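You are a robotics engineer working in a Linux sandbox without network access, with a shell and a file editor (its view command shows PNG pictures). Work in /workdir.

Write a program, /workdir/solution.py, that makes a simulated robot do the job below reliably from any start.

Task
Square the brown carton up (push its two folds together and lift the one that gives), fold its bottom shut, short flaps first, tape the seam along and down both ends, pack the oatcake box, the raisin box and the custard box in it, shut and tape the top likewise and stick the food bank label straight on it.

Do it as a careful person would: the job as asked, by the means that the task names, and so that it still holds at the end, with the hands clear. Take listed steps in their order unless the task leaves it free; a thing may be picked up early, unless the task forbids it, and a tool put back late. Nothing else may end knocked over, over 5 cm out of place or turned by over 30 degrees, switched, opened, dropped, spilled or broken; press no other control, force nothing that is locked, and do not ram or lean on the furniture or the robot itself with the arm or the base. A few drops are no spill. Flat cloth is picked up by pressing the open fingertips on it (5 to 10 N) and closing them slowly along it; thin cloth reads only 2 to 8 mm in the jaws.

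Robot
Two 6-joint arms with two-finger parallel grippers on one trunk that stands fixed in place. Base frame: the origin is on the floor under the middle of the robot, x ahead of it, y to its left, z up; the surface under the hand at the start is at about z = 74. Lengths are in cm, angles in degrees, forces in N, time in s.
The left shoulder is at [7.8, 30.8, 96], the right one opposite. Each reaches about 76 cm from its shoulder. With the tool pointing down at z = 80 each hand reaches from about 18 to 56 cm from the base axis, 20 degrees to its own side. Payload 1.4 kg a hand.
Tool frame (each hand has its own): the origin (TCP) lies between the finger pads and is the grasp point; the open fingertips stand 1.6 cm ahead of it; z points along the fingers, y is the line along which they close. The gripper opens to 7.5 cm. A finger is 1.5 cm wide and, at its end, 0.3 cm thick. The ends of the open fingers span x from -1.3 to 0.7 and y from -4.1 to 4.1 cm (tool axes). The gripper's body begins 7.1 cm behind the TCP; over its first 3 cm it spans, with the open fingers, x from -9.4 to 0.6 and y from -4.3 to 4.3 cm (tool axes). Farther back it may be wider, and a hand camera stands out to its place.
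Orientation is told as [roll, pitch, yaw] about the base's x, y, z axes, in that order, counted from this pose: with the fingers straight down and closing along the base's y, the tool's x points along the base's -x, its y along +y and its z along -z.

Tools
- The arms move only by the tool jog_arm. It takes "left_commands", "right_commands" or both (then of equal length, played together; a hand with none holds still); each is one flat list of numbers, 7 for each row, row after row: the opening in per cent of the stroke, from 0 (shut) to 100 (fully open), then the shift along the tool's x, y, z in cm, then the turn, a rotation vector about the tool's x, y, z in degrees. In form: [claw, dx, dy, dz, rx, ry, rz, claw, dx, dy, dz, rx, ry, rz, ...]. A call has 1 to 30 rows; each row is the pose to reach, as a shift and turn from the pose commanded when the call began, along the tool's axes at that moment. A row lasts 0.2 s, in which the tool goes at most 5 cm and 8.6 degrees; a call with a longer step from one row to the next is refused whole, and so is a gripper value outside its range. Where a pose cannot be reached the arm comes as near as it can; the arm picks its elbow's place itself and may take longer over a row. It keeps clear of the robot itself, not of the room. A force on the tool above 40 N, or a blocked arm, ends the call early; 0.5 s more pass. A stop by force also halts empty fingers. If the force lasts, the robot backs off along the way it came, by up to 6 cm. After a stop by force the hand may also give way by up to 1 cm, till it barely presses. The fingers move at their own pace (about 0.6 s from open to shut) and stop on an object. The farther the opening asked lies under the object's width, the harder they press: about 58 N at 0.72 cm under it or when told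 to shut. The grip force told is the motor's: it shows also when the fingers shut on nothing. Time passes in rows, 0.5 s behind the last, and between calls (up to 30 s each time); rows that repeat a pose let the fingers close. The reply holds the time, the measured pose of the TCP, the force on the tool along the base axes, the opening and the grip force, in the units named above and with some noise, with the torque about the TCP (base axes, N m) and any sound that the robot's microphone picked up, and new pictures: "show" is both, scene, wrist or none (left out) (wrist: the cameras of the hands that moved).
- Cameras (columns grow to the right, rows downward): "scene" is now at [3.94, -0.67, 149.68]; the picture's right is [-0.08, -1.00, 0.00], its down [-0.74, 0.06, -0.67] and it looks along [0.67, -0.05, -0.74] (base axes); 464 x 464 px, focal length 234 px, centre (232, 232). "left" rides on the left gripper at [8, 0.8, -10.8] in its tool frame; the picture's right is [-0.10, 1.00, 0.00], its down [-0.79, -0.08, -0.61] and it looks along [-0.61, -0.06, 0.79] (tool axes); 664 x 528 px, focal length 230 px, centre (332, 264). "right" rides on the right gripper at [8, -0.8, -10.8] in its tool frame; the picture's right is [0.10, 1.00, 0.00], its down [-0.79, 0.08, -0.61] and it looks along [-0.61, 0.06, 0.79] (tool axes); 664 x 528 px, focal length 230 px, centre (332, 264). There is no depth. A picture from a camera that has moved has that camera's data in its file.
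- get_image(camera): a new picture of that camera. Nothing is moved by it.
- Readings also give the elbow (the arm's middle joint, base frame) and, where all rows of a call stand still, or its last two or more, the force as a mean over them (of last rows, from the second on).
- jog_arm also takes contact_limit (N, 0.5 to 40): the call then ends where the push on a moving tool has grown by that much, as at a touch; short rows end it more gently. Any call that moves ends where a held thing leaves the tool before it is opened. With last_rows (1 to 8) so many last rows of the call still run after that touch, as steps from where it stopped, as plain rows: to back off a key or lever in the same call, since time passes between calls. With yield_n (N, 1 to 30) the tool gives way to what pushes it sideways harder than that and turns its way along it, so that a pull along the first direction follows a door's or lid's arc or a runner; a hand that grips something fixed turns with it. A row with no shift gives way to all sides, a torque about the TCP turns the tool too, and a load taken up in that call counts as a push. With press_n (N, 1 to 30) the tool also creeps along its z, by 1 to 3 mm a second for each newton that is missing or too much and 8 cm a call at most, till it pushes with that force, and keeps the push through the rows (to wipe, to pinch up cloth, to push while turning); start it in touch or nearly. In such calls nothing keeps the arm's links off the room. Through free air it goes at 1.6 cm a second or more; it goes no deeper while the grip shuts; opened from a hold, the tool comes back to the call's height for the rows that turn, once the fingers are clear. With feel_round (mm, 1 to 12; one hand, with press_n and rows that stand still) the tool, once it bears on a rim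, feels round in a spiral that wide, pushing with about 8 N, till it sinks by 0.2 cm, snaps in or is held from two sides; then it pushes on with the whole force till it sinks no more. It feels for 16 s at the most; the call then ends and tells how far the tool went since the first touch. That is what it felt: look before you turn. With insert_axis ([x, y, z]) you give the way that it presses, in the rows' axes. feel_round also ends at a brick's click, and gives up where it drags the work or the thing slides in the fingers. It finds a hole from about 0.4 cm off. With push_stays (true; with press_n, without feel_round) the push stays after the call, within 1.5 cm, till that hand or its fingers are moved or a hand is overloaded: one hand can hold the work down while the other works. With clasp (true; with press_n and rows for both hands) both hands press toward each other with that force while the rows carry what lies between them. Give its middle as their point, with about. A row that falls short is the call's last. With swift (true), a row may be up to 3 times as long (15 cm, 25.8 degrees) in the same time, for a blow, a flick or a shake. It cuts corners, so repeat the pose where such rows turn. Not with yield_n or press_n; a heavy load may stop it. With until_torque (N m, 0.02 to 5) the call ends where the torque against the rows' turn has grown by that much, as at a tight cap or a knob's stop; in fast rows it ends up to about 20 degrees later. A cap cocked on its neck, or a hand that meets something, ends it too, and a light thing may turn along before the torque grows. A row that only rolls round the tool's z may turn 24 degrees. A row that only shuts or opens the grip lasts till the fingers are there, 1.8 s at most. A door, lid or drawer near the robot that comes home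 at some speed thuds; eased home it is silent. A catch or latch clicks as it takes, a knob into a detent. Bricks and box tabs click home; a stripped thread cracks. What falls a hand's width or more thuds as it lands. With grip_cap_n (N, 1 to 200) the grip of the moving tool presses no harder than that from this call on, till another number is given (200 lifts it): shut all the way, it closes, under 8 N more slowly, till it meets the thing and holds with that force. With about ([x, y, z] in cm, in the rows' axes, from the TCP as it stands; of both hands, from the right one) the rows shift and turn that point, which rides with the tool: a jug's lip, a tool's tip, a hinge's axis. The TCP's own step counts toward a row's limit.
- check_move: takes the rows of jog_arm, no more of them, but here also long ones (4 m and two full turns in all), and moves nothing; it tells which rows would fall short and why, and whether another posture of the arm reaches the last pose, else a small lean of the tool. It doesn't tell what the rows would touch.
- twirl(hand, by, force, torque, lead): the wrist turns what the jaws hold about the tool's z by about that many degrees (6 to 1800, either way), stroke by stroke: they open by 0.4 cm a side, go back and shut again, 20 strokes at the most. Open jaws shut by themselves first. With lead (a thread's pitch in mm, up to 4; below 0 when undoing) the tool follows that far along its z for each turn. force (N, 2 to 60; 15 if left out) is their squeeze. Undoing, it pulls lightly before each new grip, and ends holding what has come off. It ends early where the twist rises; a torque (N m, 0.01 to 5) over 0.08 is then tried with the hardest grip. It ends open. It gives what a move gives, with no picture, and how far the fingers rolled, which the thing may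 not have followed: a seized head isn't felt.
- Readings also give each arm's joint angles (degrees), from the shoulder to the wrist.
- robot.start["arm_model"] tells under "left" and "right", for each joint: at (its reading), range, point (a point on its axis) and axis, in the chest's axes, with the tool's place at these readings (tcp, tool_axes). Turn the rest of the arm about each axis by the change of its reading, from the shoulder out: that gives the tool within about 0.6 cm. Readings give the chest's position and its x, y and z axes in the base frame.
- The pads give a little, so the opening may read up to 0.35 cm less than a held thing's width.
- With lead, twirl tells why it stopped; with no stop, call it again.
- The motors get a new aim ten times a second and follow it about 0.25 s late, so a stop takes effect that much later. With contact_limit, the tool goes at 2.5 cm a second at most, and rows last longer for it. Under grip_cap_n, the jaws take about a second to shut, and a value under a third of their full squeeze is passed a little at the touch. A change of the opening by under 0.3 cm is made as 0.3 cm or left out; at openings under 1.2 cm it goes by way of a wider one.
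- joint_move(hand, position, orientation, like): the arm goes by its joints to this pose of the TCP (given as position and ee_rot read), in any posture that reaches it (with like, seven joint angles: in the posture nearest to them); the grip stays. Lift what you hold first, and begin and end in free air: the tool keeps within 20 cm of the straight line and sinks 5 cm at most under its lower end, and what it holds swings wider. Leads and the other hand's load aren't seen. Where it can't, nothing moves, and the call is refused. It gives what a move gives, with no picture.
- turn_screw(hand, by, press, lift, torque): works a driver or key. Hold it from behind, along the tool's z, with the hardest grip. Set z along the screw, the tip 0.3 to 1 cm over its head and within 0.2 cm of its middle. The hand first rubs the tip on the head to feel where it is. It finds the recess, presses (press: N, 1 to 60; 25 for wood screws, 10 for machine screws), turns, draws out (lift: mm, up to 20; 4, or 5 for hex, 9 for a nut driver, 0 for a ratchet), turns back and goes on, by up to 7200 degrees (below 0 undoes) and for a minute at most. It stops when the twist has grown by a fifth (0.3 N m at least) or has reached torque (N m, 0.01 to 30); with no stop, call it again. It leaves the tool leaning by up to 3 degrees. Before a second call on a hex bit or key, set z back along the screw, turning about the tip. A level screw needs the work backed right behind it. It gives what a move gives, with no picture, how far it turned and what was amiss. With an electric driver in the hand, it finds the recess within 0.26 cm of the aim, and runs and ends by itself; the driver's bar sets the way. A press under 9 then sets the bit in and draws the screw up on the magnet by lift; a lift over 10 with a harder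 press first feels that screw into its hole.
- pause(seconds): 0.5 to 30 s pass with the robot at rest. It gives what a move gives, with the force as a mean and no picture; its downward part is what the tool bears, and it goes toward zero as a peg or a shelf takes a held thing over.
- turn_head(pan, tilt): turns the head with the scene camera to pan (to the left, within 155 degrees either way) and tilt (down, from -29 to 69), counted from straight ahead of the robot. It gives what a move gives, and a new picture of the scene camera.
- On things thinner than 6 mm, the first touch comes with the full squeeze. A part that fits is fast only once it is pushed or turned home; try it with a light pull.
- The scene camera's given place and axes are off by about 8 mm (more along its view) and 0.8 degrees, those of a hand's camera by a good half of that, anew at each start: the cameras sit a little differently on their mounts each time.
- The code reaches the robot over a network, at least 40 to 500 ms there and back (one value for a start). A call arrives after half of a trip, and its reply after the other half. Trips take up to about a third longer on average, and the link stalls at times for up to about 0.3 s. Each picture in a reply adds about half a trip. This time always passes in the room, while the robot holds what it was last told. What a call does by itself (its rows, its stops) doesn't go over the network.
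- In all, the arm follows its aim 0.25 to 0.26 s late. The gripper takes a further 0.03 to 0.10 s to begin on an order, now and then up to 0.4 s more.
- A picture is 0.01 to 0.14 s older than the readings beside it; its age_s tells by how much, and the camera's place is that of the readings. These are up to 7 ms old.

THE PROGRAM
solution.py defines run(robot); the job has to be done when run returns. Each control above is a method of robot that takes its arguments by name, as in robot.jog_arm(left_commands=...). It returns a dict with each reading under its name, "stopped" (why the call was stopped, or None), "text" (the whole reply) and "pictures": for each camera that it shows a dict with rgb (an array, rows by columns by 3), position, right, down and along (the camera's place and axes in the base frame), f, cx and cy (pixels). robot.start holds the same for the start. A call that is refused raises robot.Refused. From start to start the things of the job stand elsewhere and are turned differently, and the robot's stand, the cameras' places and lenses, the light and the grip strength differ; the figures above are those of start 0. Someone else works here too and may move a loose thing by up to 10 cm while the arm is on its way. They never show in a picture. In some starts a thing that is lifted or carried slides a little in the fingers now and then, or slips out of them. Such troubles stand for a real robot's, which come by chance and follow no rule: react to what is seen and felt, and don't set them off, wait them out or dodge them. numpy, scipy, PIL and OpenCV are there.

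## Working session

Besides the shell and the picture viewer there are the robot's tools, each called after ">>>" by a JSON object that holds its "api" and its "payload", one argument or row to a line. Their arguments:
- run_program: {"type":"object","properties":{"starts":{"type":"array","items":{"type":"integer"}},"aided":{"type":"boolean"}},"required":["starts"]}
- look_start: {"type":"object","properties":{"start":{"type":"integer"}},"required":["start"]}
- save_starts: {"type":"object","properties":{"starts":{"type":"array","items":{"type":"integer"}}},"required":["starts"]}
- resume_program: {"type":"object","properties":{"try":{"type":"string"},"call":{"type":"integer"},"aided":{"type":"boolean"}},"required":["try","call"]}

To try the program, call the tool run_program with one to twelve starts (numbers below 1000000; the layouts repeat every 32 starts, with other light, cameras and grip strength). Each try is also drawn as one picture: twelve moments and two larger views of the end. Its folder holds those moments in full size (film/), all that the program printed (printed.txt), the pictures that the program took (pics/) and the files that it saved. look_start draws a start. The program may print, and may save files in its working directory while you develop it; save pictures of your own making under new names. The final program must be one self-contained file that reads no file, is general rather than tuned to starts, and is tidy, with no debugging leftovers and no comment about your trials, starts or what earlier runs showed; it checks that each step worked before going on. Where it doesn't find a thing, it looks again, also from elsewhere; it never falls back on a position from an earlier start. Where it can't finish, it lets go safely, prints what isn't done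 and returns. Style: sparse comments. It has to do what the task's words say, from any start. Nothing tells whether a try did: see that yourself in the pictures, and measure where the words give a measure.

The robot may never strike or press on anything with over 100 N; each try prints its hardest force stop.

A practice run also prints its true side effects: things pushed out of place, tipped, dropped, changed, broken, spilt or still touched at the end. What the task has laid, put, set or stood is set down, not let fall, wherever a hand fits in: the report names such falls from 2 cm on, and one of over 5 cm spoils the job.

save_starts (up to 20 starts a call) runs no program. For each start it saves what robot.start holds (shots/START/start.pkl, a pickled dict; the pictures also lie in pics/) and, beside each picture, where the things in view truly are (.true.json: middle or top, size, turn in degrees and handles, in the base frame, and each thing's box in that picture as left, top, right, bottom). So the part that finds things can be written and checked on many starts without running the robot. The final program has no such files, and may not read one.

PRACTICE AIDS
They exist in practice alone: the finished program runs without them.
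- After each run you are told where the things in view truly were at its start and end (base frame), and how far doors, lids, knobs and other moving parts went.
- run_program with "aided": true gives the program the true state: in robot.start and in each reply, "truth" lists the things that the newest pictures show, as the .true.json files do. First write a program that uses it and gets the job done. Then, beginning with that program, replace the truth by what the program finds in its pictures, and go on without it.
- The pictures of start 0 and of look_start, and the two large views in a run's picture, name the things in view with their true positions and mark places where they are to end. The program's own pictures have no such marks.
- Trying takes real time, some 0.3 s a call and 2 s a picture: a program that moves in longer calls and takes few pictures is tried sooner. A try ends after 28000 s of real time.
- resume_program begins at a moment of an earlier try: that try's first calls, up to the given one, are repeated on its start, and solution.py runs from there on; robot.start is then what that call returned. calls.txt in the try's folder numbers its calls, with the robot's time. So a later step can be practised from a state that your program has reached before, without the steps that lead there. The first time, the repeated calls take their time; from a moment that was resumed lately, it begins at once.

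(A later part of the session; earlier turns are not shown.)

```bash
cd /workdir && cat src/poses.py src/dev.py src/main.py mk.py ed.py
```

```text
# ---------------------------------------------------------------- the things, and the hands' poses on them

TABLE = 74.0
LONG, WIDE, WALL, FLAP = 11.2, 7.7, 10.1, 7.5
FLAT, TUBE, LYING = A(25.2, 37.4, 1.3), A(25.2, 22.8, 15.8), A(17.9, 22.8, 15.8)
UPTURNED, UPRIGHT = 17.7, 10.6
BOXES = {'oatcake box': A(13, 5.6, 4), 'raisin box': A(10, 5.4, 3.6), 'custard box': A(11, 5.5, 4.2)}
LABEL, FEEDER = A(11.4, 7.6, 7.5), A(11.8, 12, 7.5)
HOLDS = {'oatcake box': (-1, -10), 'raisin box': (0, -10), 'custard box': (-2.2, 0)}
GUN_GRIP = frame(A(cos(60), 0, -sin(60)), A(1, 0, 1))
HEAD = {'pan': 0, 'tilt': 69}
LOOKOUT = {hand: Aim((30, 36 * s, 108), lean(-35 * s, 12), TCP, grip=100) for hand, s in SIDE.items()}
HANDLE, HUB, ROLLER = A(2.3, 0, -0.8), A(12.8, 2.7, 0), A(23.4, -3.4, 0)
GUN_BALLS = np.array([[-4, 0, 0, 2.2], [0, 0, 0, 2.2], [4, 0, 0, 2.2], [*HUB, 5.6], [18, -1, 0, 3.5], [*ROLLER, 2]])


class Gun(Block):
    """The tape gun lying on its side, told by the middle of its handle."""

    def __init__(self, foot, yaw, size=(0, 0, 0)):
        super().__init__(foot, yaw, size)

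    def rim(self):
        return np.array([[*self.at(x, y, 2.9), r] for x, y, _, r in GUN_BALLS])

    def gap(self, s):
        return apart(self.rim(), s)


def eased(hand, aim):
    """The aim with the tool leant outward just as far as the arm needs."""
    axis = unit(np.cross(aim.p - A(6, 30 * SIDE[hand], 0), Z))
    leant = (aim.but(R=rotv(axis * tilt) @ aim.R) for tilt in range(0, 46, 3))
    return next((a for a in leant if a.joints(hand)[1] > 3), aim)


def box_aim(box, grasp, up=0, grip=None):
    """grasp: how far the jaws sit from the middle, and their pitch, side lean and turn on the box."""
    shift, pitch, side, turn = grasp
    W = box.W @ rotv(Z * turn)
    R = W @ rpy(side, pitch, 0)
    tcp = W @ A(shift, 0, box.size[2] - 0.4 - abs(side) / 40)
    return Aim(box.at(z=up), R, -R.T @ tcp, grip=grip)


def pack_grasps(name):
    return [(*HOLDS[name], 0, turn) for turn in (0, 180)]


def pack_way(carton, size, count):
    """The jaws' way down between the standing flaps, for the first, second or third box."""
    z = size[2] + 0.3
    if count == 2:
        return [eased('left', Aim(carton.at(-3.2, -2, z + up), carton.W @ DOWN, TCP)) for up in (20, 15, 11, 6.5, 3.7)]
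    x, tilt = ((-3, 8), (3.6, -13))[count]
    way = [(0, 1.5, 25, 0), (0, 1.5, 15, 0), (0, 1.5, 9.2, 0), (0.8, -1.1, 9.2, 0), (0.9, -1.2, 7.2, 2), (1, -2.2, z + 1.8, 10), (1, -2.3, z + 0.4, 10)]
    return [eased('left', Aim(carton.at(x * k, y, h), carton.W @ rotv(Y * tilt * k) @ lean(-90, pitch), TCP)) for k, y, h, pitch in way]


def off_body(hand, aims, margin):
    """The first of the aims that keeps so far from the robot's base plate, or else the last."""
    def gap(aim):
        q = aim.joints(hand)[0]
        return off_plate(balls(hand, q + give(hand, q, aim.p, aim.f), (aim.grip or 0) * 0.075))

    return next((aim for aim in aims if gap(aim) > margin), aims[-1])


def drag_aim(flat, hand, z, f=(0, 0, 0)):
    R = lean(-40, 25) if hand == 'left' else lean(15, 15)
    aim = eased(hand, Aim(flat.at(-2, 14 * SIDE[hand], z), R, f=(0, 0, -6), grip=0))
    return off_body(hand, [aim.but(R=rotv(Y * tilt) @ aim.R) for tilt in range(0, 21, 2)], 2.5).but(f=f)


def pin_aims(flat):
    """The left fingertip on the lower layer's near edge: as it feels its way, and as it holds, leant clear of the rising walls."""
    def aim(x, side, pitch, f):
        return Aim(flat.at(x - 12.6, 6), flat.W @ rotv(-Y * pitch) @ rotv(-X * side) @ lean(0, 0, -90), f=flat.W @ A(*f), grip=0)

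    y = flat.at(-12.6, 6)[1]
    sides = [np.interp(y, [-24, -14, -6], [28, 10, 4]), -8, -20][:3 if y > -10 else 1]
    options = [(side, pitch, (3, 0, 14 - pitch)) for pitch in (34, 32, 30) for side in sides]
    holds = [aim(1, *option) for option in options]
    hold = off_body('left', holds, 0.8)
    side = options[holds.index(hold)][0]
    return off_body('left', [aim(-1.6, side, pitch, (0, 0, -11)) for pitch in range(30, 8, -2)], 0.9), hold


def raise_aim(flat, floor, angle, out=0, f=0):
    """The right hand's lower finger under the fold that gives, with its wall raised to an angle."""
    up, r = np.interp(angle, [0, 20, 60, 90], [0, 0.8, 1.6, 0]), np.interp(angle, [60, 90], [15, 13.4])
    inward = A(0, sin(angle), cos(angle))
    p = A(np.interp(angle, [45, 100], [-10, 1.5]), -3.75 - r * cos(angle), floor + r * sin(angle))
    p -= inward * (0.35 + out) if angle > 60 else Y * out
    forward = np.interp(flat.at(-10, -18.7)[0], [28, 38], [-8, 22])
    R = rotv(X * np.interp(angle, [0, 30, 80, 140], [48, 45, 25, 20])) @ lean(0, np.interp(angle, [30, 100], [forward, 2]))
    return Aim(flat.at(*p), flat.W @ R, TIP - A(0, 3.8, up), flat.W @ (Y if angle < 90 else inward) * f, 100)


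def upend_aim(lying, angle, pitch=None, depth=2.5, up=0.5, grip=0):
    """The right jaws round the upper near flap, with the carton tipped over its far edge by an angle."""
    length = lying.size[0]
    R = rotv(Y * (pitch or np.clip(angle, 27, 84))) @ frame(A(cos(30), sin(30), 0), A(sin(30), -cos(30), 0))
    return Aim(lying.at(length / 2, 0, up) + lying.W @ rotv(Y * angle) @ A(depth - length, -1.5, 15.4), lying.W @ R, TCP, grip=grip)


def flap_axes(carton, hand, long, angle):
    """A folding flap's outward normal, and the way from its crease to its edge."""
    out = carton.W @ (-X if long else Y) * SIDE[hand]
    return np.array([out * cos(angle) + Z * sin(angle), Z * cos(angle) - out * sin(angle)])


def flap_aim(carton, hinge, hand, long, angle, out=0, push=0, down=0):
    s, axes = SIDE[hand], flap_axes(carton, hand, long, angle)
    if long:
        way = np.interp(carton.foot[0] + carton.yaw * 0.3 + hinge * 0.4, [47, 53], [91, 73])
        out += (s < 0) * 2.3 * cos(way) * max(1 - angle / 45, 0)
        p = carton.at(-s * WIDE, 2 * s - 1 - (hinge == UPRIGHT), hinge) + A(0.5 + out, np.interp(angle, [30, 90], [6, 5.5])) @ axes
        tilt = np.interp(carton.foot[0], [36, 39], [54, 60]) if hinge == UPTURNED else np.interp(angle, [30, 58, 90], [54, 50, 34])
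        R, at = lean(0, tilt) if s > 0 else lean(way, 57), TIP
    else:
        p = carton.at(0, s * LONG, hinge - 0.4) + A(0.3 + out, 5.9) @ axes
        R, at = lean(-s * 90, np.interp(angle, [0, 45, 90, 135, 152], [18, 22, 30, 28, 18])), TIP - X * np.interp(angle, [20, 60], [0.7, 0])
    return Aim(p, carton.W @ R, at, -push * axes[0] - Z * down, 100 * (s > 0 or not long))


def hold_aim(carton, hinge, z, f=0, brace=0):
    return Aim(carton.at(0, 8.3, hinge + z), carton.W @ lean(-90, 34), f=carton.W @ A(0, -brace, -f), grip=100)


def swivel_aim(gun, turn, up=0, grip=None):
    return eased('right', Aim(gun.at(2, 0, 2.9 + up), gun.W @ lean(turn, 0), TCP, grip=grip))


def gun_aim(gun, up=0, grip=100):
    return Aim(gun.at(*HANDLE) + Z * (2.9 + up), gun.W @ GUN_GRIP, TCP, grip=grip)


def roller_aim(carton, hinge, roller, x, y, z, fy=0, fz=0):
    R = np.column_stack([-Z, -Y, -X]) @ GUN_GRIP
    return Aim(carton.at(x, y, hinge + z), carton.W @ R, roller, carton.W @ A(0, fy, fz), 0)


def inspect_aim(carton, hinge):
    return eased('right', Aim(carton.at(0, -LONG - 11, hinge + 3), carton.W @ lean(90, 55), TCP, grip=100))


def clasp_aim(centre, way, reach, hand, tilt, out=0, f=0, lead=0):
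    """A shut fingertip on the wall whose normal heads `way` (the left hand's), or on the one opposite."""
    outward = SIDE[hand] * A(cos(way), sin(way), 0)
    p = centre + outward * (reach + 0.4 + out) + np.cross(Z, outward) * lead
    return eased(hand, Aim(p, lean(-SIDE[hand] * 74, tilt), f=-outward * f, grip=0))


def shove_aim(carton, hand, way, out=0):
    """A shut fingertip by the end of the near wall (way 1) or the far one (way -1)."""
    s = SIDE[hand]
    return eased(hand, Aim(carton.at(-way * (WIDE + 0.5 + out), s * 8.3, 7.5), carton.W @ lean(-s * (90 - 6 * way), 52), grip=0))


def topple_aim(carton, edge, hand, angle, out=0, f=0):
    """A shut fingertip as a pivot on an end wall, with the carton tipped over its far edge by an angle."""
    s, k = SIDE[hand], np.interp(angle, [0, 40], [0, 1])
    W = rotv(Z * carton.yaw * (1 - k))
    p = carton.at(WIDE) * (1 - k) + edge * k + W @ rotv(Y * angle) @ A(-12.3, s * (LONG + 0.4 + out), 12)
    return Aim(p, W @ rotv(-Y * 12) @ rotv(-X * 42 * s) @ DOWN, f=-W @ Y * s * f, grip=0)


def label_aim(label, hand, depth, up=0, grip=40, tilt=68):
    return Aim(label.at(depth - 5.7, 0, 7.5 + up), label.W @ lean(0, tilt, 90 * SIDE[hand]), grip=grip)


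def stick_aim(place, hand, tilt, back, up, grip=0):
    s = SIDE[hand]
    return Aim(place.at(0, s * (3.8 + back), up), place.W @ lean(-90 * s, tilt, 90 * s), grip=grip)


def rub_aim(place, hand, x, y, up, f=0):
    s = SIDE[hand]
    return Aim(place.at(x, s * y, up), place.W @ lean(-90 * s, 40), f=-Z * f, grip=0)


def spacing(a, b):
    return min(a.gap(b.rim()), b.gap(a.rim()))


def blend(a, b, t, period=180):
    return type(a)(a.foot + (b.foot - a.foot) * t, a.yaw + wrap(b.yaw - a.yaw, period) * t, a.size)

import pickle, base64, sys, time
np.set_printoptions(precision=1, suppress=True, linewidth=200)
DRY = False; MOUNT27 = {'left': A(-0.16, 0.27, -0.78, 0, 0, 0), 'right': A(-0.44, -0.14, 0.09, 0, 0, 0)}; WHITE27 = {'left': A(175.4, 164.3, 152.7), 'right': A(200.3, 181.6, 166.)}
KNOWN = ('t:', 'left_', 'right_', 'chest', 'head', 'left joints', 'right joints', 'stops so far')
PTS = {'brown carton': (0, -7.7, 0), 'brown carton left wall': (11.2, 0, 0), 'brown carton right wall': (-11.2, 0, 0), 'brown carton back wall': (0, 7.7, 0)}
def flapstr(T): return ' '.join(''.join(w[0] for w in n.split()[2:]) + f"={t['now']:.0f}" for n, t in sorted(T.items()) if 'now' in t and abs(t['now']) > 1.5 and abs(t['now'] - 90) > 0.7 and n.split()[2:] not in (['back', 'wall'], ['right', 'wall']))
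FULL = open('full.txt', 'w'); _print = print
def out(s, loud=True):
    s = s.replace('  ', ' ').replace('[ ', '['); FULL.write(s + '\n'); FULL.flush()
    if loud: _print(s)
def print(*a): out(' '.join(map(str, a)))
def note(b, tag, *more):
    T = {t['name']: t for t in b.last.get('truth', [])}
    if tag == 'survey': more = [f"{k[:3]}{v.foot[:2]}{v.yaw:.0f}" for k, v in b.things.items() if k != 'carton']
    if tag == 'carton': c = b.things['carton']; more = [c.foot[:2], round(c.yaw, 1), f"h{c.size[2]:.1f} a{c.angle:.0f} fit{c.fit:.2f}"]
    s = f"[{tag} t{b.last['t']:.0f}] " + ' '.join(f"{m[:3]}{T[m]['centre']} y{T[m]['yaw']:.0f} t{T[m]['tilt']}" if isinstance(m, str) and m in T else f'{m:.2f}' if isinstance(m, float) else str(m) for m in more)
    for h, a in b.arm.items():
        if norm(a.aim.p - REST[h].p) > 1: s += f" {h[0].upper()}e{a.point(a.aim.at) - a.aim.p}"
    out(s + ' ' + flapstr(T), tag in LOUD)
LOUD = ()
_take = Body.take
def take(s, reply):
    for l in reply['text'].split('\n'):
        if l and not l.startswith(KNOWN): out(f"   ! t{reply['t']:.0f} " + l[:200], 'heard' not in l or 'thud' in l)
    return _take(s, reply)
Body.take = take
_standing = standing
def standing(*a): f = _standing(*a); f.key = a; return f
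def plain(v):
    if isinstance(v, Form): return {'__form': getattr(v, 'key', None) or next(k for k in ('FLAT_FORM', 'TUBE_FORM', 'LYING_FORM') if globals()[k] is v)}
    if isinstance(v, dict): return {k: plain(x) for k, x in v.items()}
    if isinstance(v, (list, tuple)): return type(v)(plain(x) for x in v)
    if type(v).__name__ in globals() and hasattr(v, '__dict__'): return {'__class': type(v).__name__, **plain({k: x for k, x in vars(v).items() if k not in ('sight', 'robot', 'last', 'left', 'right') and not k.startswith('_')})}
    return v
def build(v):
        if '__form' in v: k = v['__form']; return globals()[k] if isinstance(k, str) else standing(*k)
        d = {k: build(x) for k, x in v.items() if k != '__class'}
        if '__class' in v:
            o = object.__new__(globals()[v['__class']]); o.__dict__.update(d); return o
        return d
    if isinstance(v, (list, tuple)): return type(v)(build(x) for x in v)
    return v
def checkpoint(b, tag):
    if not DRY: pickle.dump((b.last['t'], plain(b), {k: v for k, v in b.last.items() if k != 'pictures'}), open(f'ck_{tag}.pkl', 'wb'))
def restore(robot):
    b = object.__new__(Job); b.robot = robot
    vars(b).update(vars(build(pickle.loads(base64.b64decode(RESUME))[1])))
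    b.left, b.right = b.arm['left'], b.arm['right']
    if not isinstance(b.mount, dict): b.mount = {'scene': b.mount, **MOUNT27}; b.white = WHITE27
    for a in b.arm.values(): vars(a).setdefault('loose', False)
    vars(b).setdefault('holder', None); vars(b).setdefault('ride', 1.1)
    b.take(b.robot.start); b.look(); return b

TAGS = 'begin clear room square upend short1 long1 tape1 tape2 topple upright pack1 pack2 pack3 short2 long2 tape3 tape4 label smooth stow'.split()
def run(robot):
    b = restore(robot) if RESUME else Job(robot); stages = list(zip(TAGS, b.plan()))
    if RESUME: stages = stages[TAGS.index(STAGE) + 1:]
    for tag, (_, f, *args) in stages:
        try: b.attempt(f, *args, tries=TRIES)
        except Trouble as e: print('TROUBLE', tag, e, b.last['t']); break
        out(f"== {tag} {b.last['t']}", False); checkpoint(b, tag)
        if tag == UNTIL: break
    print('END', tag, b.last['t'])
    robot.get_image(camera='scene'); robot.turn_head(pan=150, tilt=-20)
import sys,glob,os,pickle,base64,subprocess
# mk.py [RUN@tag] [until=tag] [loud=a,b] [files...]
os.chdir('/workdir'); extra="RESUME = None\n"; opt=dict(until='',loud='',tries='2'); files=[]
for a in sys.argv[1:]:
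    if '@' in a:
        run,tag=a.split('@'); d=[r for r in sorted(glob.glob('runs/*')) if os.path.basename(r).startswith(run)][0]
        raw=open(f'{d}/ck_{tag}.pkl','rb').read(); t=pickle.loads(raw)[0]
        calls=[l.split() for l in open(d+'/calls.txt') if l[0].isdigit()]
        n=min(calls,key=lambda c:abs(float(c[1])-t)); print('resume',os.path.basename(d),'call',n,t)
        extra=f"RESUME = {base64.b64encode(raw).decode()!r}\nSTAGE = {tag!r}\n"
    elif '=' in a: k,v=a.split('='); opt[k]=v
    else: files.append(a)
open('solution.py','w').write(''.join(open(f'src/{f}.py').read() for f in ['kin','bot','poses','eyes','dev','job','main']+files)+extra+f"TRIES = {opt['tries']}\nUNTIL = {opt['until']!r}\nLOUD = {tuple(opt['loud'].split(','))!r}\n")
subprocess.run(['python3','-m','py_compile','solution.py']); subprocess.run(['date'])
class F:
    def __init__(s,n): s.p=f'/workdir/src/{n}.py'; s.t=open(s.p).read()
    def r(s,a,b):
        assert s.t.count(a)==1,(s.t.count(a),a); s.t=s.t.replace(a,b); return s.w()
    def span(s,a,z,b):
        i=s.t.index(a); j=s.t.index(z,i+1); s.t=s.t[:i]+b+s.t[j:]; return s.w()
    def w(s): open(s.p,'w').write(s.t); return s
```

```bash
cd /workdir && cat src/eyes.py
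```

```text
# ---------------------------------------------------------------- vision

PLATE_EDGES = 16.35, -8.2, 44.1, 85
KERNEL = np.ones((5, 5), np.uint8)


class View:
    """A picture with its camera."""

    def __init__(self, picture, mount=(0, 0, 0, 0, 0, 0)):
        self.rgb = np.asarray(picture['rgb'], np.float32)
        R = Rot.from_matrix(np.column_stack([picture[k] for k in ('right', 'down', 'along')])).as_matrix()
        self.R, self.p = R @ rotv(mount[3:]), A(*picture['position']) + R @ A(*mount[:3])
        self.f, self.centre = picture['f'], A(picture['cx'], picture['cy']) - 0.5

    def pixels(self, points):
        q = (np.asarray(points) - self.p) @ self.R
        return self.centre + self.f * q[..., :2] / np.maximum(q[..., 2:], 0.5)

    def onto(self, pixels, z):
        """Where the rays through these pixels meet a level."""
        d = (np.asarray(pixels) - self.centre) / self.f
        d = np.concatenate([d, np.ones_like(d[..., :1])], -1) @ self.R.T
        return self.p + d * (z - self.p[2]) / np.minimum(d[..., 2:], -0.01)


def sample(image, pixels):
    grid = np.float32(pixels).reshape(len(pixels), -1, 2)
    return cv2.remap(image, grid, None, cv2.INTER_LINEAR, borderMode=cv2.BORDER_REPLICATE).reshape(pixels.shape[:-1] + image.shape[2:])


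def grid(xs, ys, z):
    return np.stack(np.meshgrid(xs, ys, [z], indexing='ij'), -1)[:, :, 0]


def find_mount(picture):
    """How the scene camera sits off its given pose, from the edges of the robot's own dark base plate."""
    front, back, side, level = PLATE_EDGES
    edges = [(A(front, y, level), X) for y in np.arange(-38, 39, 1.5)]
    edges += [(A(back, s * y, level), -X) for y in np.arange(14, 39, 1.0) for s in (1, -1)]
    edges += [(A(x, s * side, level), Y * s) for x in np.r_[-6.5:0:0.4, 13.8:15.3:0.3] for s in (1, -1)]
    points, outward = np.array(edges).transpose(1, 0, 2)
    mount, t = np.zeros(6), np.linspace(-1, 1, 81)
    for reach in (3.5, 1.6, 1.2):
        view = View(picture, mount)
        pixels = view.pixels(points[:, None] + outward[:, None] * t[:, None] * reach)
        grey = sample(view.rgb.mean(2), pixels)
        dark, light = np.median(grey[:, :15], 1), np.percentile(grey[:, -25:], 60, 1)
        k = (grey > (dark + light)[:, None] / 2).argmax(1)
        good = (light > dark * 1.5) & (dark < np.median(dark) * 1.4) & (k > 5)
        found = pixels[np.arange(len(k)), k][good]

        def misfit(m):
            off = ((View(picture, m).onto(found, level) - points[good]) * outward[good]).sum(1)
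            return np.r_[off / (1 + np.abs(off) * 4) ** 0.5 / 0.6, m / A(0.5, 0.5, 1.2, 0.6, 0.6, 0.6)]

        mount = least_squares(misfit, mount).x
    return mount


def table_shade(view):
    """The table's own colour as it drifts across the picture, and on the whole."""
    h, w = view.rgb.shape[:2]
    pixels = view.pixels(grid(np.arange(22, 78, 1.5), np.arange(-70, 46, 1.5), TABLE)).reshape(-1, 2)
    pixels = pixels[((pixels > 0) & (pixels < (w - 1, h - 1))).all(1)]
    colour = np.log(sample(cv2.blur(view.rgb, (3, 3)), pixels) + 1)
    low, high = pixels.min(0), pixels.max(0)

    def terms(p):
        u, v = np.moveaxis((np.clip(p, low, high) - low) / (high - low) - 0.5, -1, 0)
        return np.stack([u * 0 + 1, u, v, u * u, u * v, v * v], -1)

    white = np.median(colour[colour[:, 2] >= np.percentile(colour[:, 2], 60)], 0)
    colour -= white
    k, M = np.zeros((6, 3)), terms(pixels)
    for limit in (0.2, 0.12, 0.07, 0.05):
        off = colour - M @ k
        good = (np.abs(off.mean(1)) < limit * 1.5) & (np.ptp(off, axis=1) < limit * 0.7)
        k = np.linalg.solve(M[good].T @ M[good] + np.diag([0.1, 0.3, 0.3, 0.6, 0.6, 0.6]), M[good].T @ colour[good])
    return np.exp(white + terms(np.stack(np.meshgrid(np.arange(w), np.arange(h)), -1)) @ k), np.exp(white + colour[good].mean(0))


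def ramp(v, low, high):
    return np.clip((v - low) / (high - low), 0, 1)


def colours(shade):
    """How much each pixel looks like each of the job's materials, from 0 to 1."""
    r, g, b = np.moveaxis(shade, -1, 0)
    total = r + g + b + 0.25
    red, yellow = (r - g) / total, (g - b) / total
    warm = ramp(red + yellow, 0.02, 0.115) * ramp(yellow - 0.25 * red, -0.01, 0.015)
    raisin = ramp(yellow - red, 0.04, 0.1) * ramp(yellow, 0.04, 0.09)
    return {'oatcake box': ramp(-red - yellow, 0.03, 0.11) * ramp(-yellow, 0.01, 0.04),
            'raisin box': raisin,
            'custard box': ramp(red, 0.02, 0.07) * ramp(-yellow - 0.1 * red, -0.005, 0.012),
            'red': ramp(red - yellow, 0.07, 0.16) * ramp(yellow + 0.12 * red, -0.005, 0.012),
            'card': warm * (1 - raisin),
            'warmth': red + yellow,
            'dark': ramp(total, 3, 1.4) * ramp(red + yellow, 0.04, 0.02),
            'table': ramp(total, 2.5, 2.9) * ramp(np.abs(red) + np.abs(yellow), 0.04, 0.025) * ramp(red, -0.02, -0.008)}


def blobs(mask, join=1):
    """The pixels of each patch in a mask, largest first."""
    solid = np.uint8(mask > 0.5)
    count, labels = cv2.connectedComponents(cv2.dilate(solid, np.ones((join, join), np.uint8)))
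    return sorted((np.argwhere((labels == i) & (solid > 0))[:, ::-1] for i in range(1, count)), key=len, reverse=True)


def fingers(shade):
    mask = colours(shade)
    return np.uint8((shade.max(2) < 0.5) & (mask['dark'] > 0.7) & (mask['oatcake box'] < 0.5))


def find_hand_mount(picture, white, arm):
    """How a hand's camera sits off its given place, from the tips of the open fingers."""
    view = View(picture)
    dark = cv2.medianBlur(fingers(cv2.blur(view.rgb, (3, 3)) / np.float32(white)), 5)
    tips, found = [arm.point(A(0.15, s * 4, 1.6)) for s in (1, -1)], []
    for u, v in np.int32(view.pixels(tips)):
        pixels = max(blobs(dark[v - 22:v + 45, u - 30:u + 30]), key=len, default=np.zeros((1, 2)))
        found.append(pixels[pixels[:, 1] < pixels[:, 1].min() + 3].mean(0) + (u - 30, v - 22))
    fit = least_squares(lambda m: np.r_[(View(picture, (*m, 0, 0, 0)).pixels(tips) - found).ravel(), m * 2], np.zeros(3))
    return np.r_[fit.x * (fit.cost < 25), 0, 0, 0]


def paint(shape, outlines, zoom=1, holes=0):
    """Fills the hulls of some sets of pixels; the last ones may be holes."""
    canvas = np.zeros(shape[:2], np.uint8)
    for i, pixels in enumerate(outlines):
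        points = np.int32(np.clip((np.asarray(pixels) + 0.5) * zoom - 0.5, -9e3, 9e3) * 16)
        cv2.fillConvexPoly(canvas, cv2.convexHull(points), int(i < len(outlines) - holes), shift=4)
    return canvas


def match(view, mask, model, starts, steps, seen, holes=0):
    """Moves a model of convex solids until its outline fits a mask; returns its numbers and the share that fits."""
    pixels = np.vstack([view.pixels(solid) for start in starts for solid in model(*start)])
    margin = max(np.ptp(pixels, axis=0).max() * 0.3, 8)
    low = np.int32(np.clip(pixels.min(0) - margin, 0, A(*mask.shape[::-1]) - 2))
    high = np.int32(np.maximum(pixels.max(0) + margin, low + 2))
    window = np.s_[low[1]:high[1], low[0]:high[0]]
    zoom = int(np.clip(380 / (high - low).max(), 1, 6))
    gain = (2 * mask[window] - 1) * seen[window]
    gain = cv2.resize(cv2.GaussianBlur(np.float32(gain), (0, 0), 0.9), None, fx=zoom, fy=zoom)

    def cover(numbers):
        return paint(gain.shape, [view.pixels(solid) - low for solid in model(*numbers)], zoom, holes)

    def score(numbers):
        canvas = cover(numbers)
        return cv2.mean(gain, canvas)[0] * cv2.countNonZero(canvas)

    def climb(numbers, sizes):
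        best = score(numbers)
        for size in sizes:
            for _ in range(12):
                moves = [numbers + s * size * step for step in np.diag(steps) for s in (1, -1)]
                moves += [(a + b) - numbers for a, b in combinations(sorted(moves, key=score)[-3:], 2)]
                top, move = max(((score(m), m) for m in moves), key=lambda m: m[0])
                if top <= best:
                    break
                best, numbers = top, move
        return best, numbers

    rough = sorted((A(*start) for start in starts), key=score)[-3:]
    numbers = climb(max((climb(start, (1, 0.5)) for start in rough), key=lambda m: m[0])[1], (0.25, 0.12, 0.06))[1]
    inside, patch = cover(numbers) > 0, gain > 0
    return numbers, (inside & patch).sum() / max((inside & (gain < 0) | patch).sum(), 1)


def filled(mask, pixels):
    """A patch with its print and its holes filled in."""
    hull = paint(mask.shape, [pixels])
    return np.maximum(mask * cv2.dilate(hull, np.ones((3, 3), np.uint8)), cv2.erode(hull, np.ones((3, 3), np.uint8)))


def cuboid(size):
    return lambda x, y, yaw: [Block((x, y, TABLE), yaw, size - A(0.5, 0.5, 0)).corners()]


def drum(gun, radius, levels):
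    return [gun.at(HUB[0] + radius * cos(a), HUB[1] + radius * sin(a), z) for a in range(0, 360, 30) for z in levels]


def red_parts(x, y, yaw):
    gun = Gun((x, y, TABLE), yaw)
    return [drum(gun, 3.7, [5.6]), Block(gun.at(0.4, 0, 1.6), yaw, (12.4, 2.1, 2.6)).corners()]


def feeder_parts(x, y, yaw):
    """The feeder's body, and the white part of the label on it."""
    label = Block((x, y, TABLE), yaw, LABEL)
    return [Block(label.at(2.6), yaw, FEEDER).corners(), Block(label.at(-1.1, 0, 7.5), yaw, (9.2, 7.6, 0)).corners()]


def tube_parts(x, y, yaw, angle):
    tube, angle = Block((x, y, TABLE), yaw, TUBE), max(angle, 15)
    return [[tube.at(u, v - up * cos(angle), up * sin(angle) + 0.4 * (up > 0)) for u in (-12.3, 12.3) for v in (-11.1, 11.1) for up in (0, 15.2)]]


class Form:
    """A state of the carton: its size, and a model of its outline with the numbers to try."""

    def __init__(self, size, model=None, turns=range(-90, 90, 15), more=((),)):
        self.size, self.model, self.starts = size, model or cuboid(size), [(yaw, *m) for yaw in turns for m in more]


def standing(hinge, short, long):
    def parts(x, y, yaw):
        body = Block((x, y, TABLE), yaw, (2 * WIDE - 0.1, 2 * LONG - 0.1, hinge + 0.2))
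        flaps = [[body.at(s * (WIDE - r * sin(long)), v, hinge + r * cos(long)) for v in (-11, 11) for r in (0, FLAP)] for s in (1, -1)]
        flaps += [[body.at(u, s * (LONG - r * sin(short)), hinge + r * cos(short)) for u in (-7.5, 7.5) for r in (0, 7)] for s in (1, -1)]
        return [body.corners(), *flaps]

    return Form(A(2 * WIDE + 0.4, 2 * LONG + 0.4, hinge + max(FLAP * cos(long), 0.3)), parts)


FLAT_FORM, LYING_FORM = Form(FLAT, cuboid(FLAT - (0.1, 0.4, 0.3))), Form(LYING, turns=range(-45, 46, 15))
TUBE_FORM = Form(TUBE, tube_parts, range(-30, 31, 15), [(a,) for a in (30, 60, 90)])


def unfolded(carton, form):
    """The outline that a flat or opened carton has when flat, and how far its wall stands up."""
    return (carton, 0) if form is FLAT_FORM else (Block(carton.at(0, -7.6), carton.yaw, FLAT), carton.angle)


class Sight:
    """What one picture shows of the job's things; the finders give None for what they can't make out."""

    def __init__(self, view, white, arms=()):
        self.view, self.shade = view, view.rgb / np.float32(white)
        self.mask = colours(self.shade)
        self.seen = np.ones(view.rgb.shape[:2], np.uint8)
        for *centre, radius in arms:
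            depth = (A(*centre) - view.p) @ view.R[:, 2]
            if depth > radius:
                cv2.circle(self.seen, tuple(map(int, view.pixels(A(*centre)))), int(view.f * (radius + 0.7) / depth + 1), 0, -1)

    def area(self, points):
        return paint(self.seen.shape, [self.view.pixels(points)])

    def share(self, kind, points):
        return sample(self.mask[kind], self.view.pixels(np.array(points)))

    def patches(self, kind, region, least, join=0.3, seen=1):
        """Patches of a material within a region, at least so many square cm large."""
        def scale(p):
            return max((p - self.view.p) @ self.view.R[:, 2], 5) / self.view.f

        found = blobs(self.mask[kind] * self.area(region.corners()) * self.seen * seen, int(join / scale(region.foot)) + 1)
        return [p for p in found if len(p) * scale(self.view.onto(p.mean(0), TABLE + 3)) ** 2 > least]

    def table(self):
        """The table's front and left edge."""
        xs, ys = np.arange(45, 15, -0.25), np.arange(38, 75, 0.25)
        front = cv2.blur(self.share('table', grid(xs, np.arange(-55, 44, 0.25), TABLE)), (48, 3))
        edge = xs[np.argmin(front.max(1) > 0.8)] + 0.6
        side = self.share('table', grid(np.arange(edge + 3, edge + 45), ys, TABLE))
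        return edge, ys[np.argmin(side.mean(0) > 0.35)] - 0.3

    def box(self, name, region):
        for pixels in self.patches(name, region, 10, 2)[:2]:
            x, y, _ = self.view.onto(pixels.mean(0), TABLE + 2.5)
            starts = [(x, y, yaw) for yaw in range(0, 180, 15)]
            (x, y, yaw), fit = match(self.view, filled(self.mask[name], pixels), cuboid(BOXES[name]), starts, (0.6, 0.6, 8), self.seen)
            if fit > 0.7:
                return Block((x, y, TABLE), wrap(yaw, 180), BOXES[name])
        return None

    def gun(self, region):
        patches = self.patches('red', region, 5)[:3]
        places = [self.view.onto(p.mean(0), TABLE + 4.5) for p in patches]
        starts = [(*a[:2], heading(b - a) - 12) for a, b in permutations(places, 2)]
        starts += [(*(a - rotv(Z * yaw) @ X * 6)[:2], yaw) for a in places for yaw in range(-180, 180, 20)]
        if starts:
            mask = self.mask['red'] * cv2.dilate(paint(self.seen.shape, patches), KERNEL)
            (x, y, yaw), fit = match(self.view, mask, red_parts, starts, (1, 1, 5), self.seen)
            if fit > 0.65:
                return Gun((x, y, TABLE), wrap(yaw))
        return None

    def label(self, region):
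        """The label on its feeder."""
        seen = self.seen * (self.mask['card'] < 0.5)
        for pixels in self.patches('dark', region, 50, 0.8)[:3]:
            x, y, _ = self.view.onto(pixels.mean(0), TABLE + 4)
            starts = [(x - 2, y, a) for a in range(-60, 61, 15)]
            mask = self.mask['dark'] * cv2.dilate(paint(seen.shape, [pixels]), KERNEL)
            (x, y, yaw), fit = match(self.view, mask, feeder_parts, starts, (1, 1, 8), seen, 1)
            white = self.area(feeder_parts(x, y, yaw)[1])
            if fit > 0.6 and cv2.mean(seen, white)[0] > 0.7 and cv2.mean(mask, white * seen)[0] < 0.4:
                return Block((x, y, TABLE), yaw, LABEL)
        return None

    def card(self, region, gun, form, guess=None):
        """The carton in a given form, with how well that fits; what the gun's roll covers is left out."""
        seen = self.seen * (1 - self.area(drum(gun, 6.2, (0, 5.8)))) if gun else self.seen
        patches = self.patches('card', region, 60, 0.3, seen)
        if not patches:
            return None
        x, y, _ = guess.foot if guess else self.view.onto(patches[0].mean(0), TABLE + form.size[2] / 2)
        near = self.area(Block((x, y, TABLE), 0, (46, 54, form.size[2])).corners())
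        mask = cv2.morphologyEx(self.mask['card'] * near, cv2.MORPH_CLOSE, KERNEL)
        starts = [(x + u, y + v, *start) for start in form.starts for u, v in ((-2, 0), (1, 0), (0, 4), (0, -4))]
        if guess:
            starts = [(*guess.foot[:2], guess.yaw, *start[1:]) for start in form.starts[-1:]]
        numbers = match(self.view, mask, form.model, starts, (1.5, 1.5, 6, 6)[:len(starts[0])], seen)[0]
        outline = paint(seen.shape, [self.view.pixels(part) for part in form.model(*numbers)])
        patch = np.zeros_like(seen)
        patch[tuple(patches[0].T[::-1])] = 1
        agreed = outline * np.maximum(cv2.dilate(np.uint8(mask > 0.5), KERNEL[:3, :3]), cv2.erode(outline, KERNEL, iterations=2))
        carton = Block((*numbers[:2], TABLE), wrap(numbers[2], 180), form.size)
        carton.angle, carton.fit = numbers[-1], (agreed * seen).sum() / max((np.maximum(patch, outline) * seen).sum(), 1)
        return carton

    def tape(self, points, bare):
        """Which points look browner than the bare card does."""
        return self.share('warmth', points) > max(np.median(self.share('warmth', bare)), 0.08) * 1.24

    def taped(self, carton, height, side):
        """The share of one half of the seam that has tape on both its sides."""
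        def strip(*xs):
            return [[carton.at(x, side * y, height) for x in xs] for y in np.arange(0.3, 10.1, 0.5)]

        return np.all([self.tape(strip(0.8 * s, 1.1 * s, 1.4 * s), strip(-5.5, 5.5)).any(1) for s in (1, -1)], 0).mean()

    def tape_down(self, carton, hinge):
        """How far the tape reaches down the right end wall."""
        def strip(*xs):
            return [[carton.at(x, -LONG, hinge + z) for x in xs] for z in np.arange(1, -6, -0.2)]

        return (self.tape(strip(*np.arange(-6, 6, 0.2)), strip(-5.5, 5.5)[15:]).sum(1) * 0.2 > 3).sum() * 0.2

    def roller(self, guess):
        """The middle of the roller, from the strip of tape that runs over it."""
        xs, ys = np.arange(-6, 6, 0.15), np.arange(4.5, -4.5, -0.15)
        strip = self.share('card', grid(xs, ys, 1.4) + guess)
        wide = strip.sum(0) * 0.15 > 2.5
        k = np.argmax(wide[1:] > wide[:-1]) + 1
        run = strip[:, k + 3:k + 9].mean(1) if 1 < k < len(ys) - 9 else xs * 0
        if not 3.5 < run.sum() * 0.15 < 7:
            return None
        return guess + A(xs @ run / run.sum(), ys[k] - 1.8, 0)

    def label_end(self, guess, side):
        """The free end of the held label, against the card below it; the hand is on the given side."""
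        xs, ys = np.arange(-6, 6, 0.15), np.arange(-4, 4, 0.15)
        paper = 1 - self.share('card', [[guess.at(x, side * y) for y in ys] for x in xs])
        k = np.argmax(paper.sum(0) * 0.15 > 4.5)
        run = paper[:, k + 2:k + 6].mean(1) if 0 < k < len(ys) - 9 else xs * 0
        if not 6 < run.sum() * 0.15 < 9.5:
            return None
        middle = xs @ run / run.sum() - 0.5
        rows = np.abs(xs - middle) < 3.1
        slope, y = np.polyfit(xs[rows] - middle, side * (ys[k + 8] - paper[rows, :k + 8].sum(1) * 0.15), 1)
        return Block(guess.at(middle, y), guess.yaw + heading((1, slope)), LABEL)

    def stuck_label(self, carton, place):
        def model(x, y, yaw):
            return [Block((x, y, place.foot[2]), yaw, (LABEL[1], LABEL[0], 0)).corners()]

        top = self.area(Block(place.foot, place.yaw, (2 * WIDE - 1, 2 * LONG - 1.6, 0)).corners())
        (x, y, yaw), fit = match(self.view, 1 - self.mask['card'], model, [(*place.foot[:2], place.yaw)], (0.6, 0.6, 4), top)
        return Block((x, y, place.foot[2]), yaw, LABEL) if fit > 0.65 else None
```

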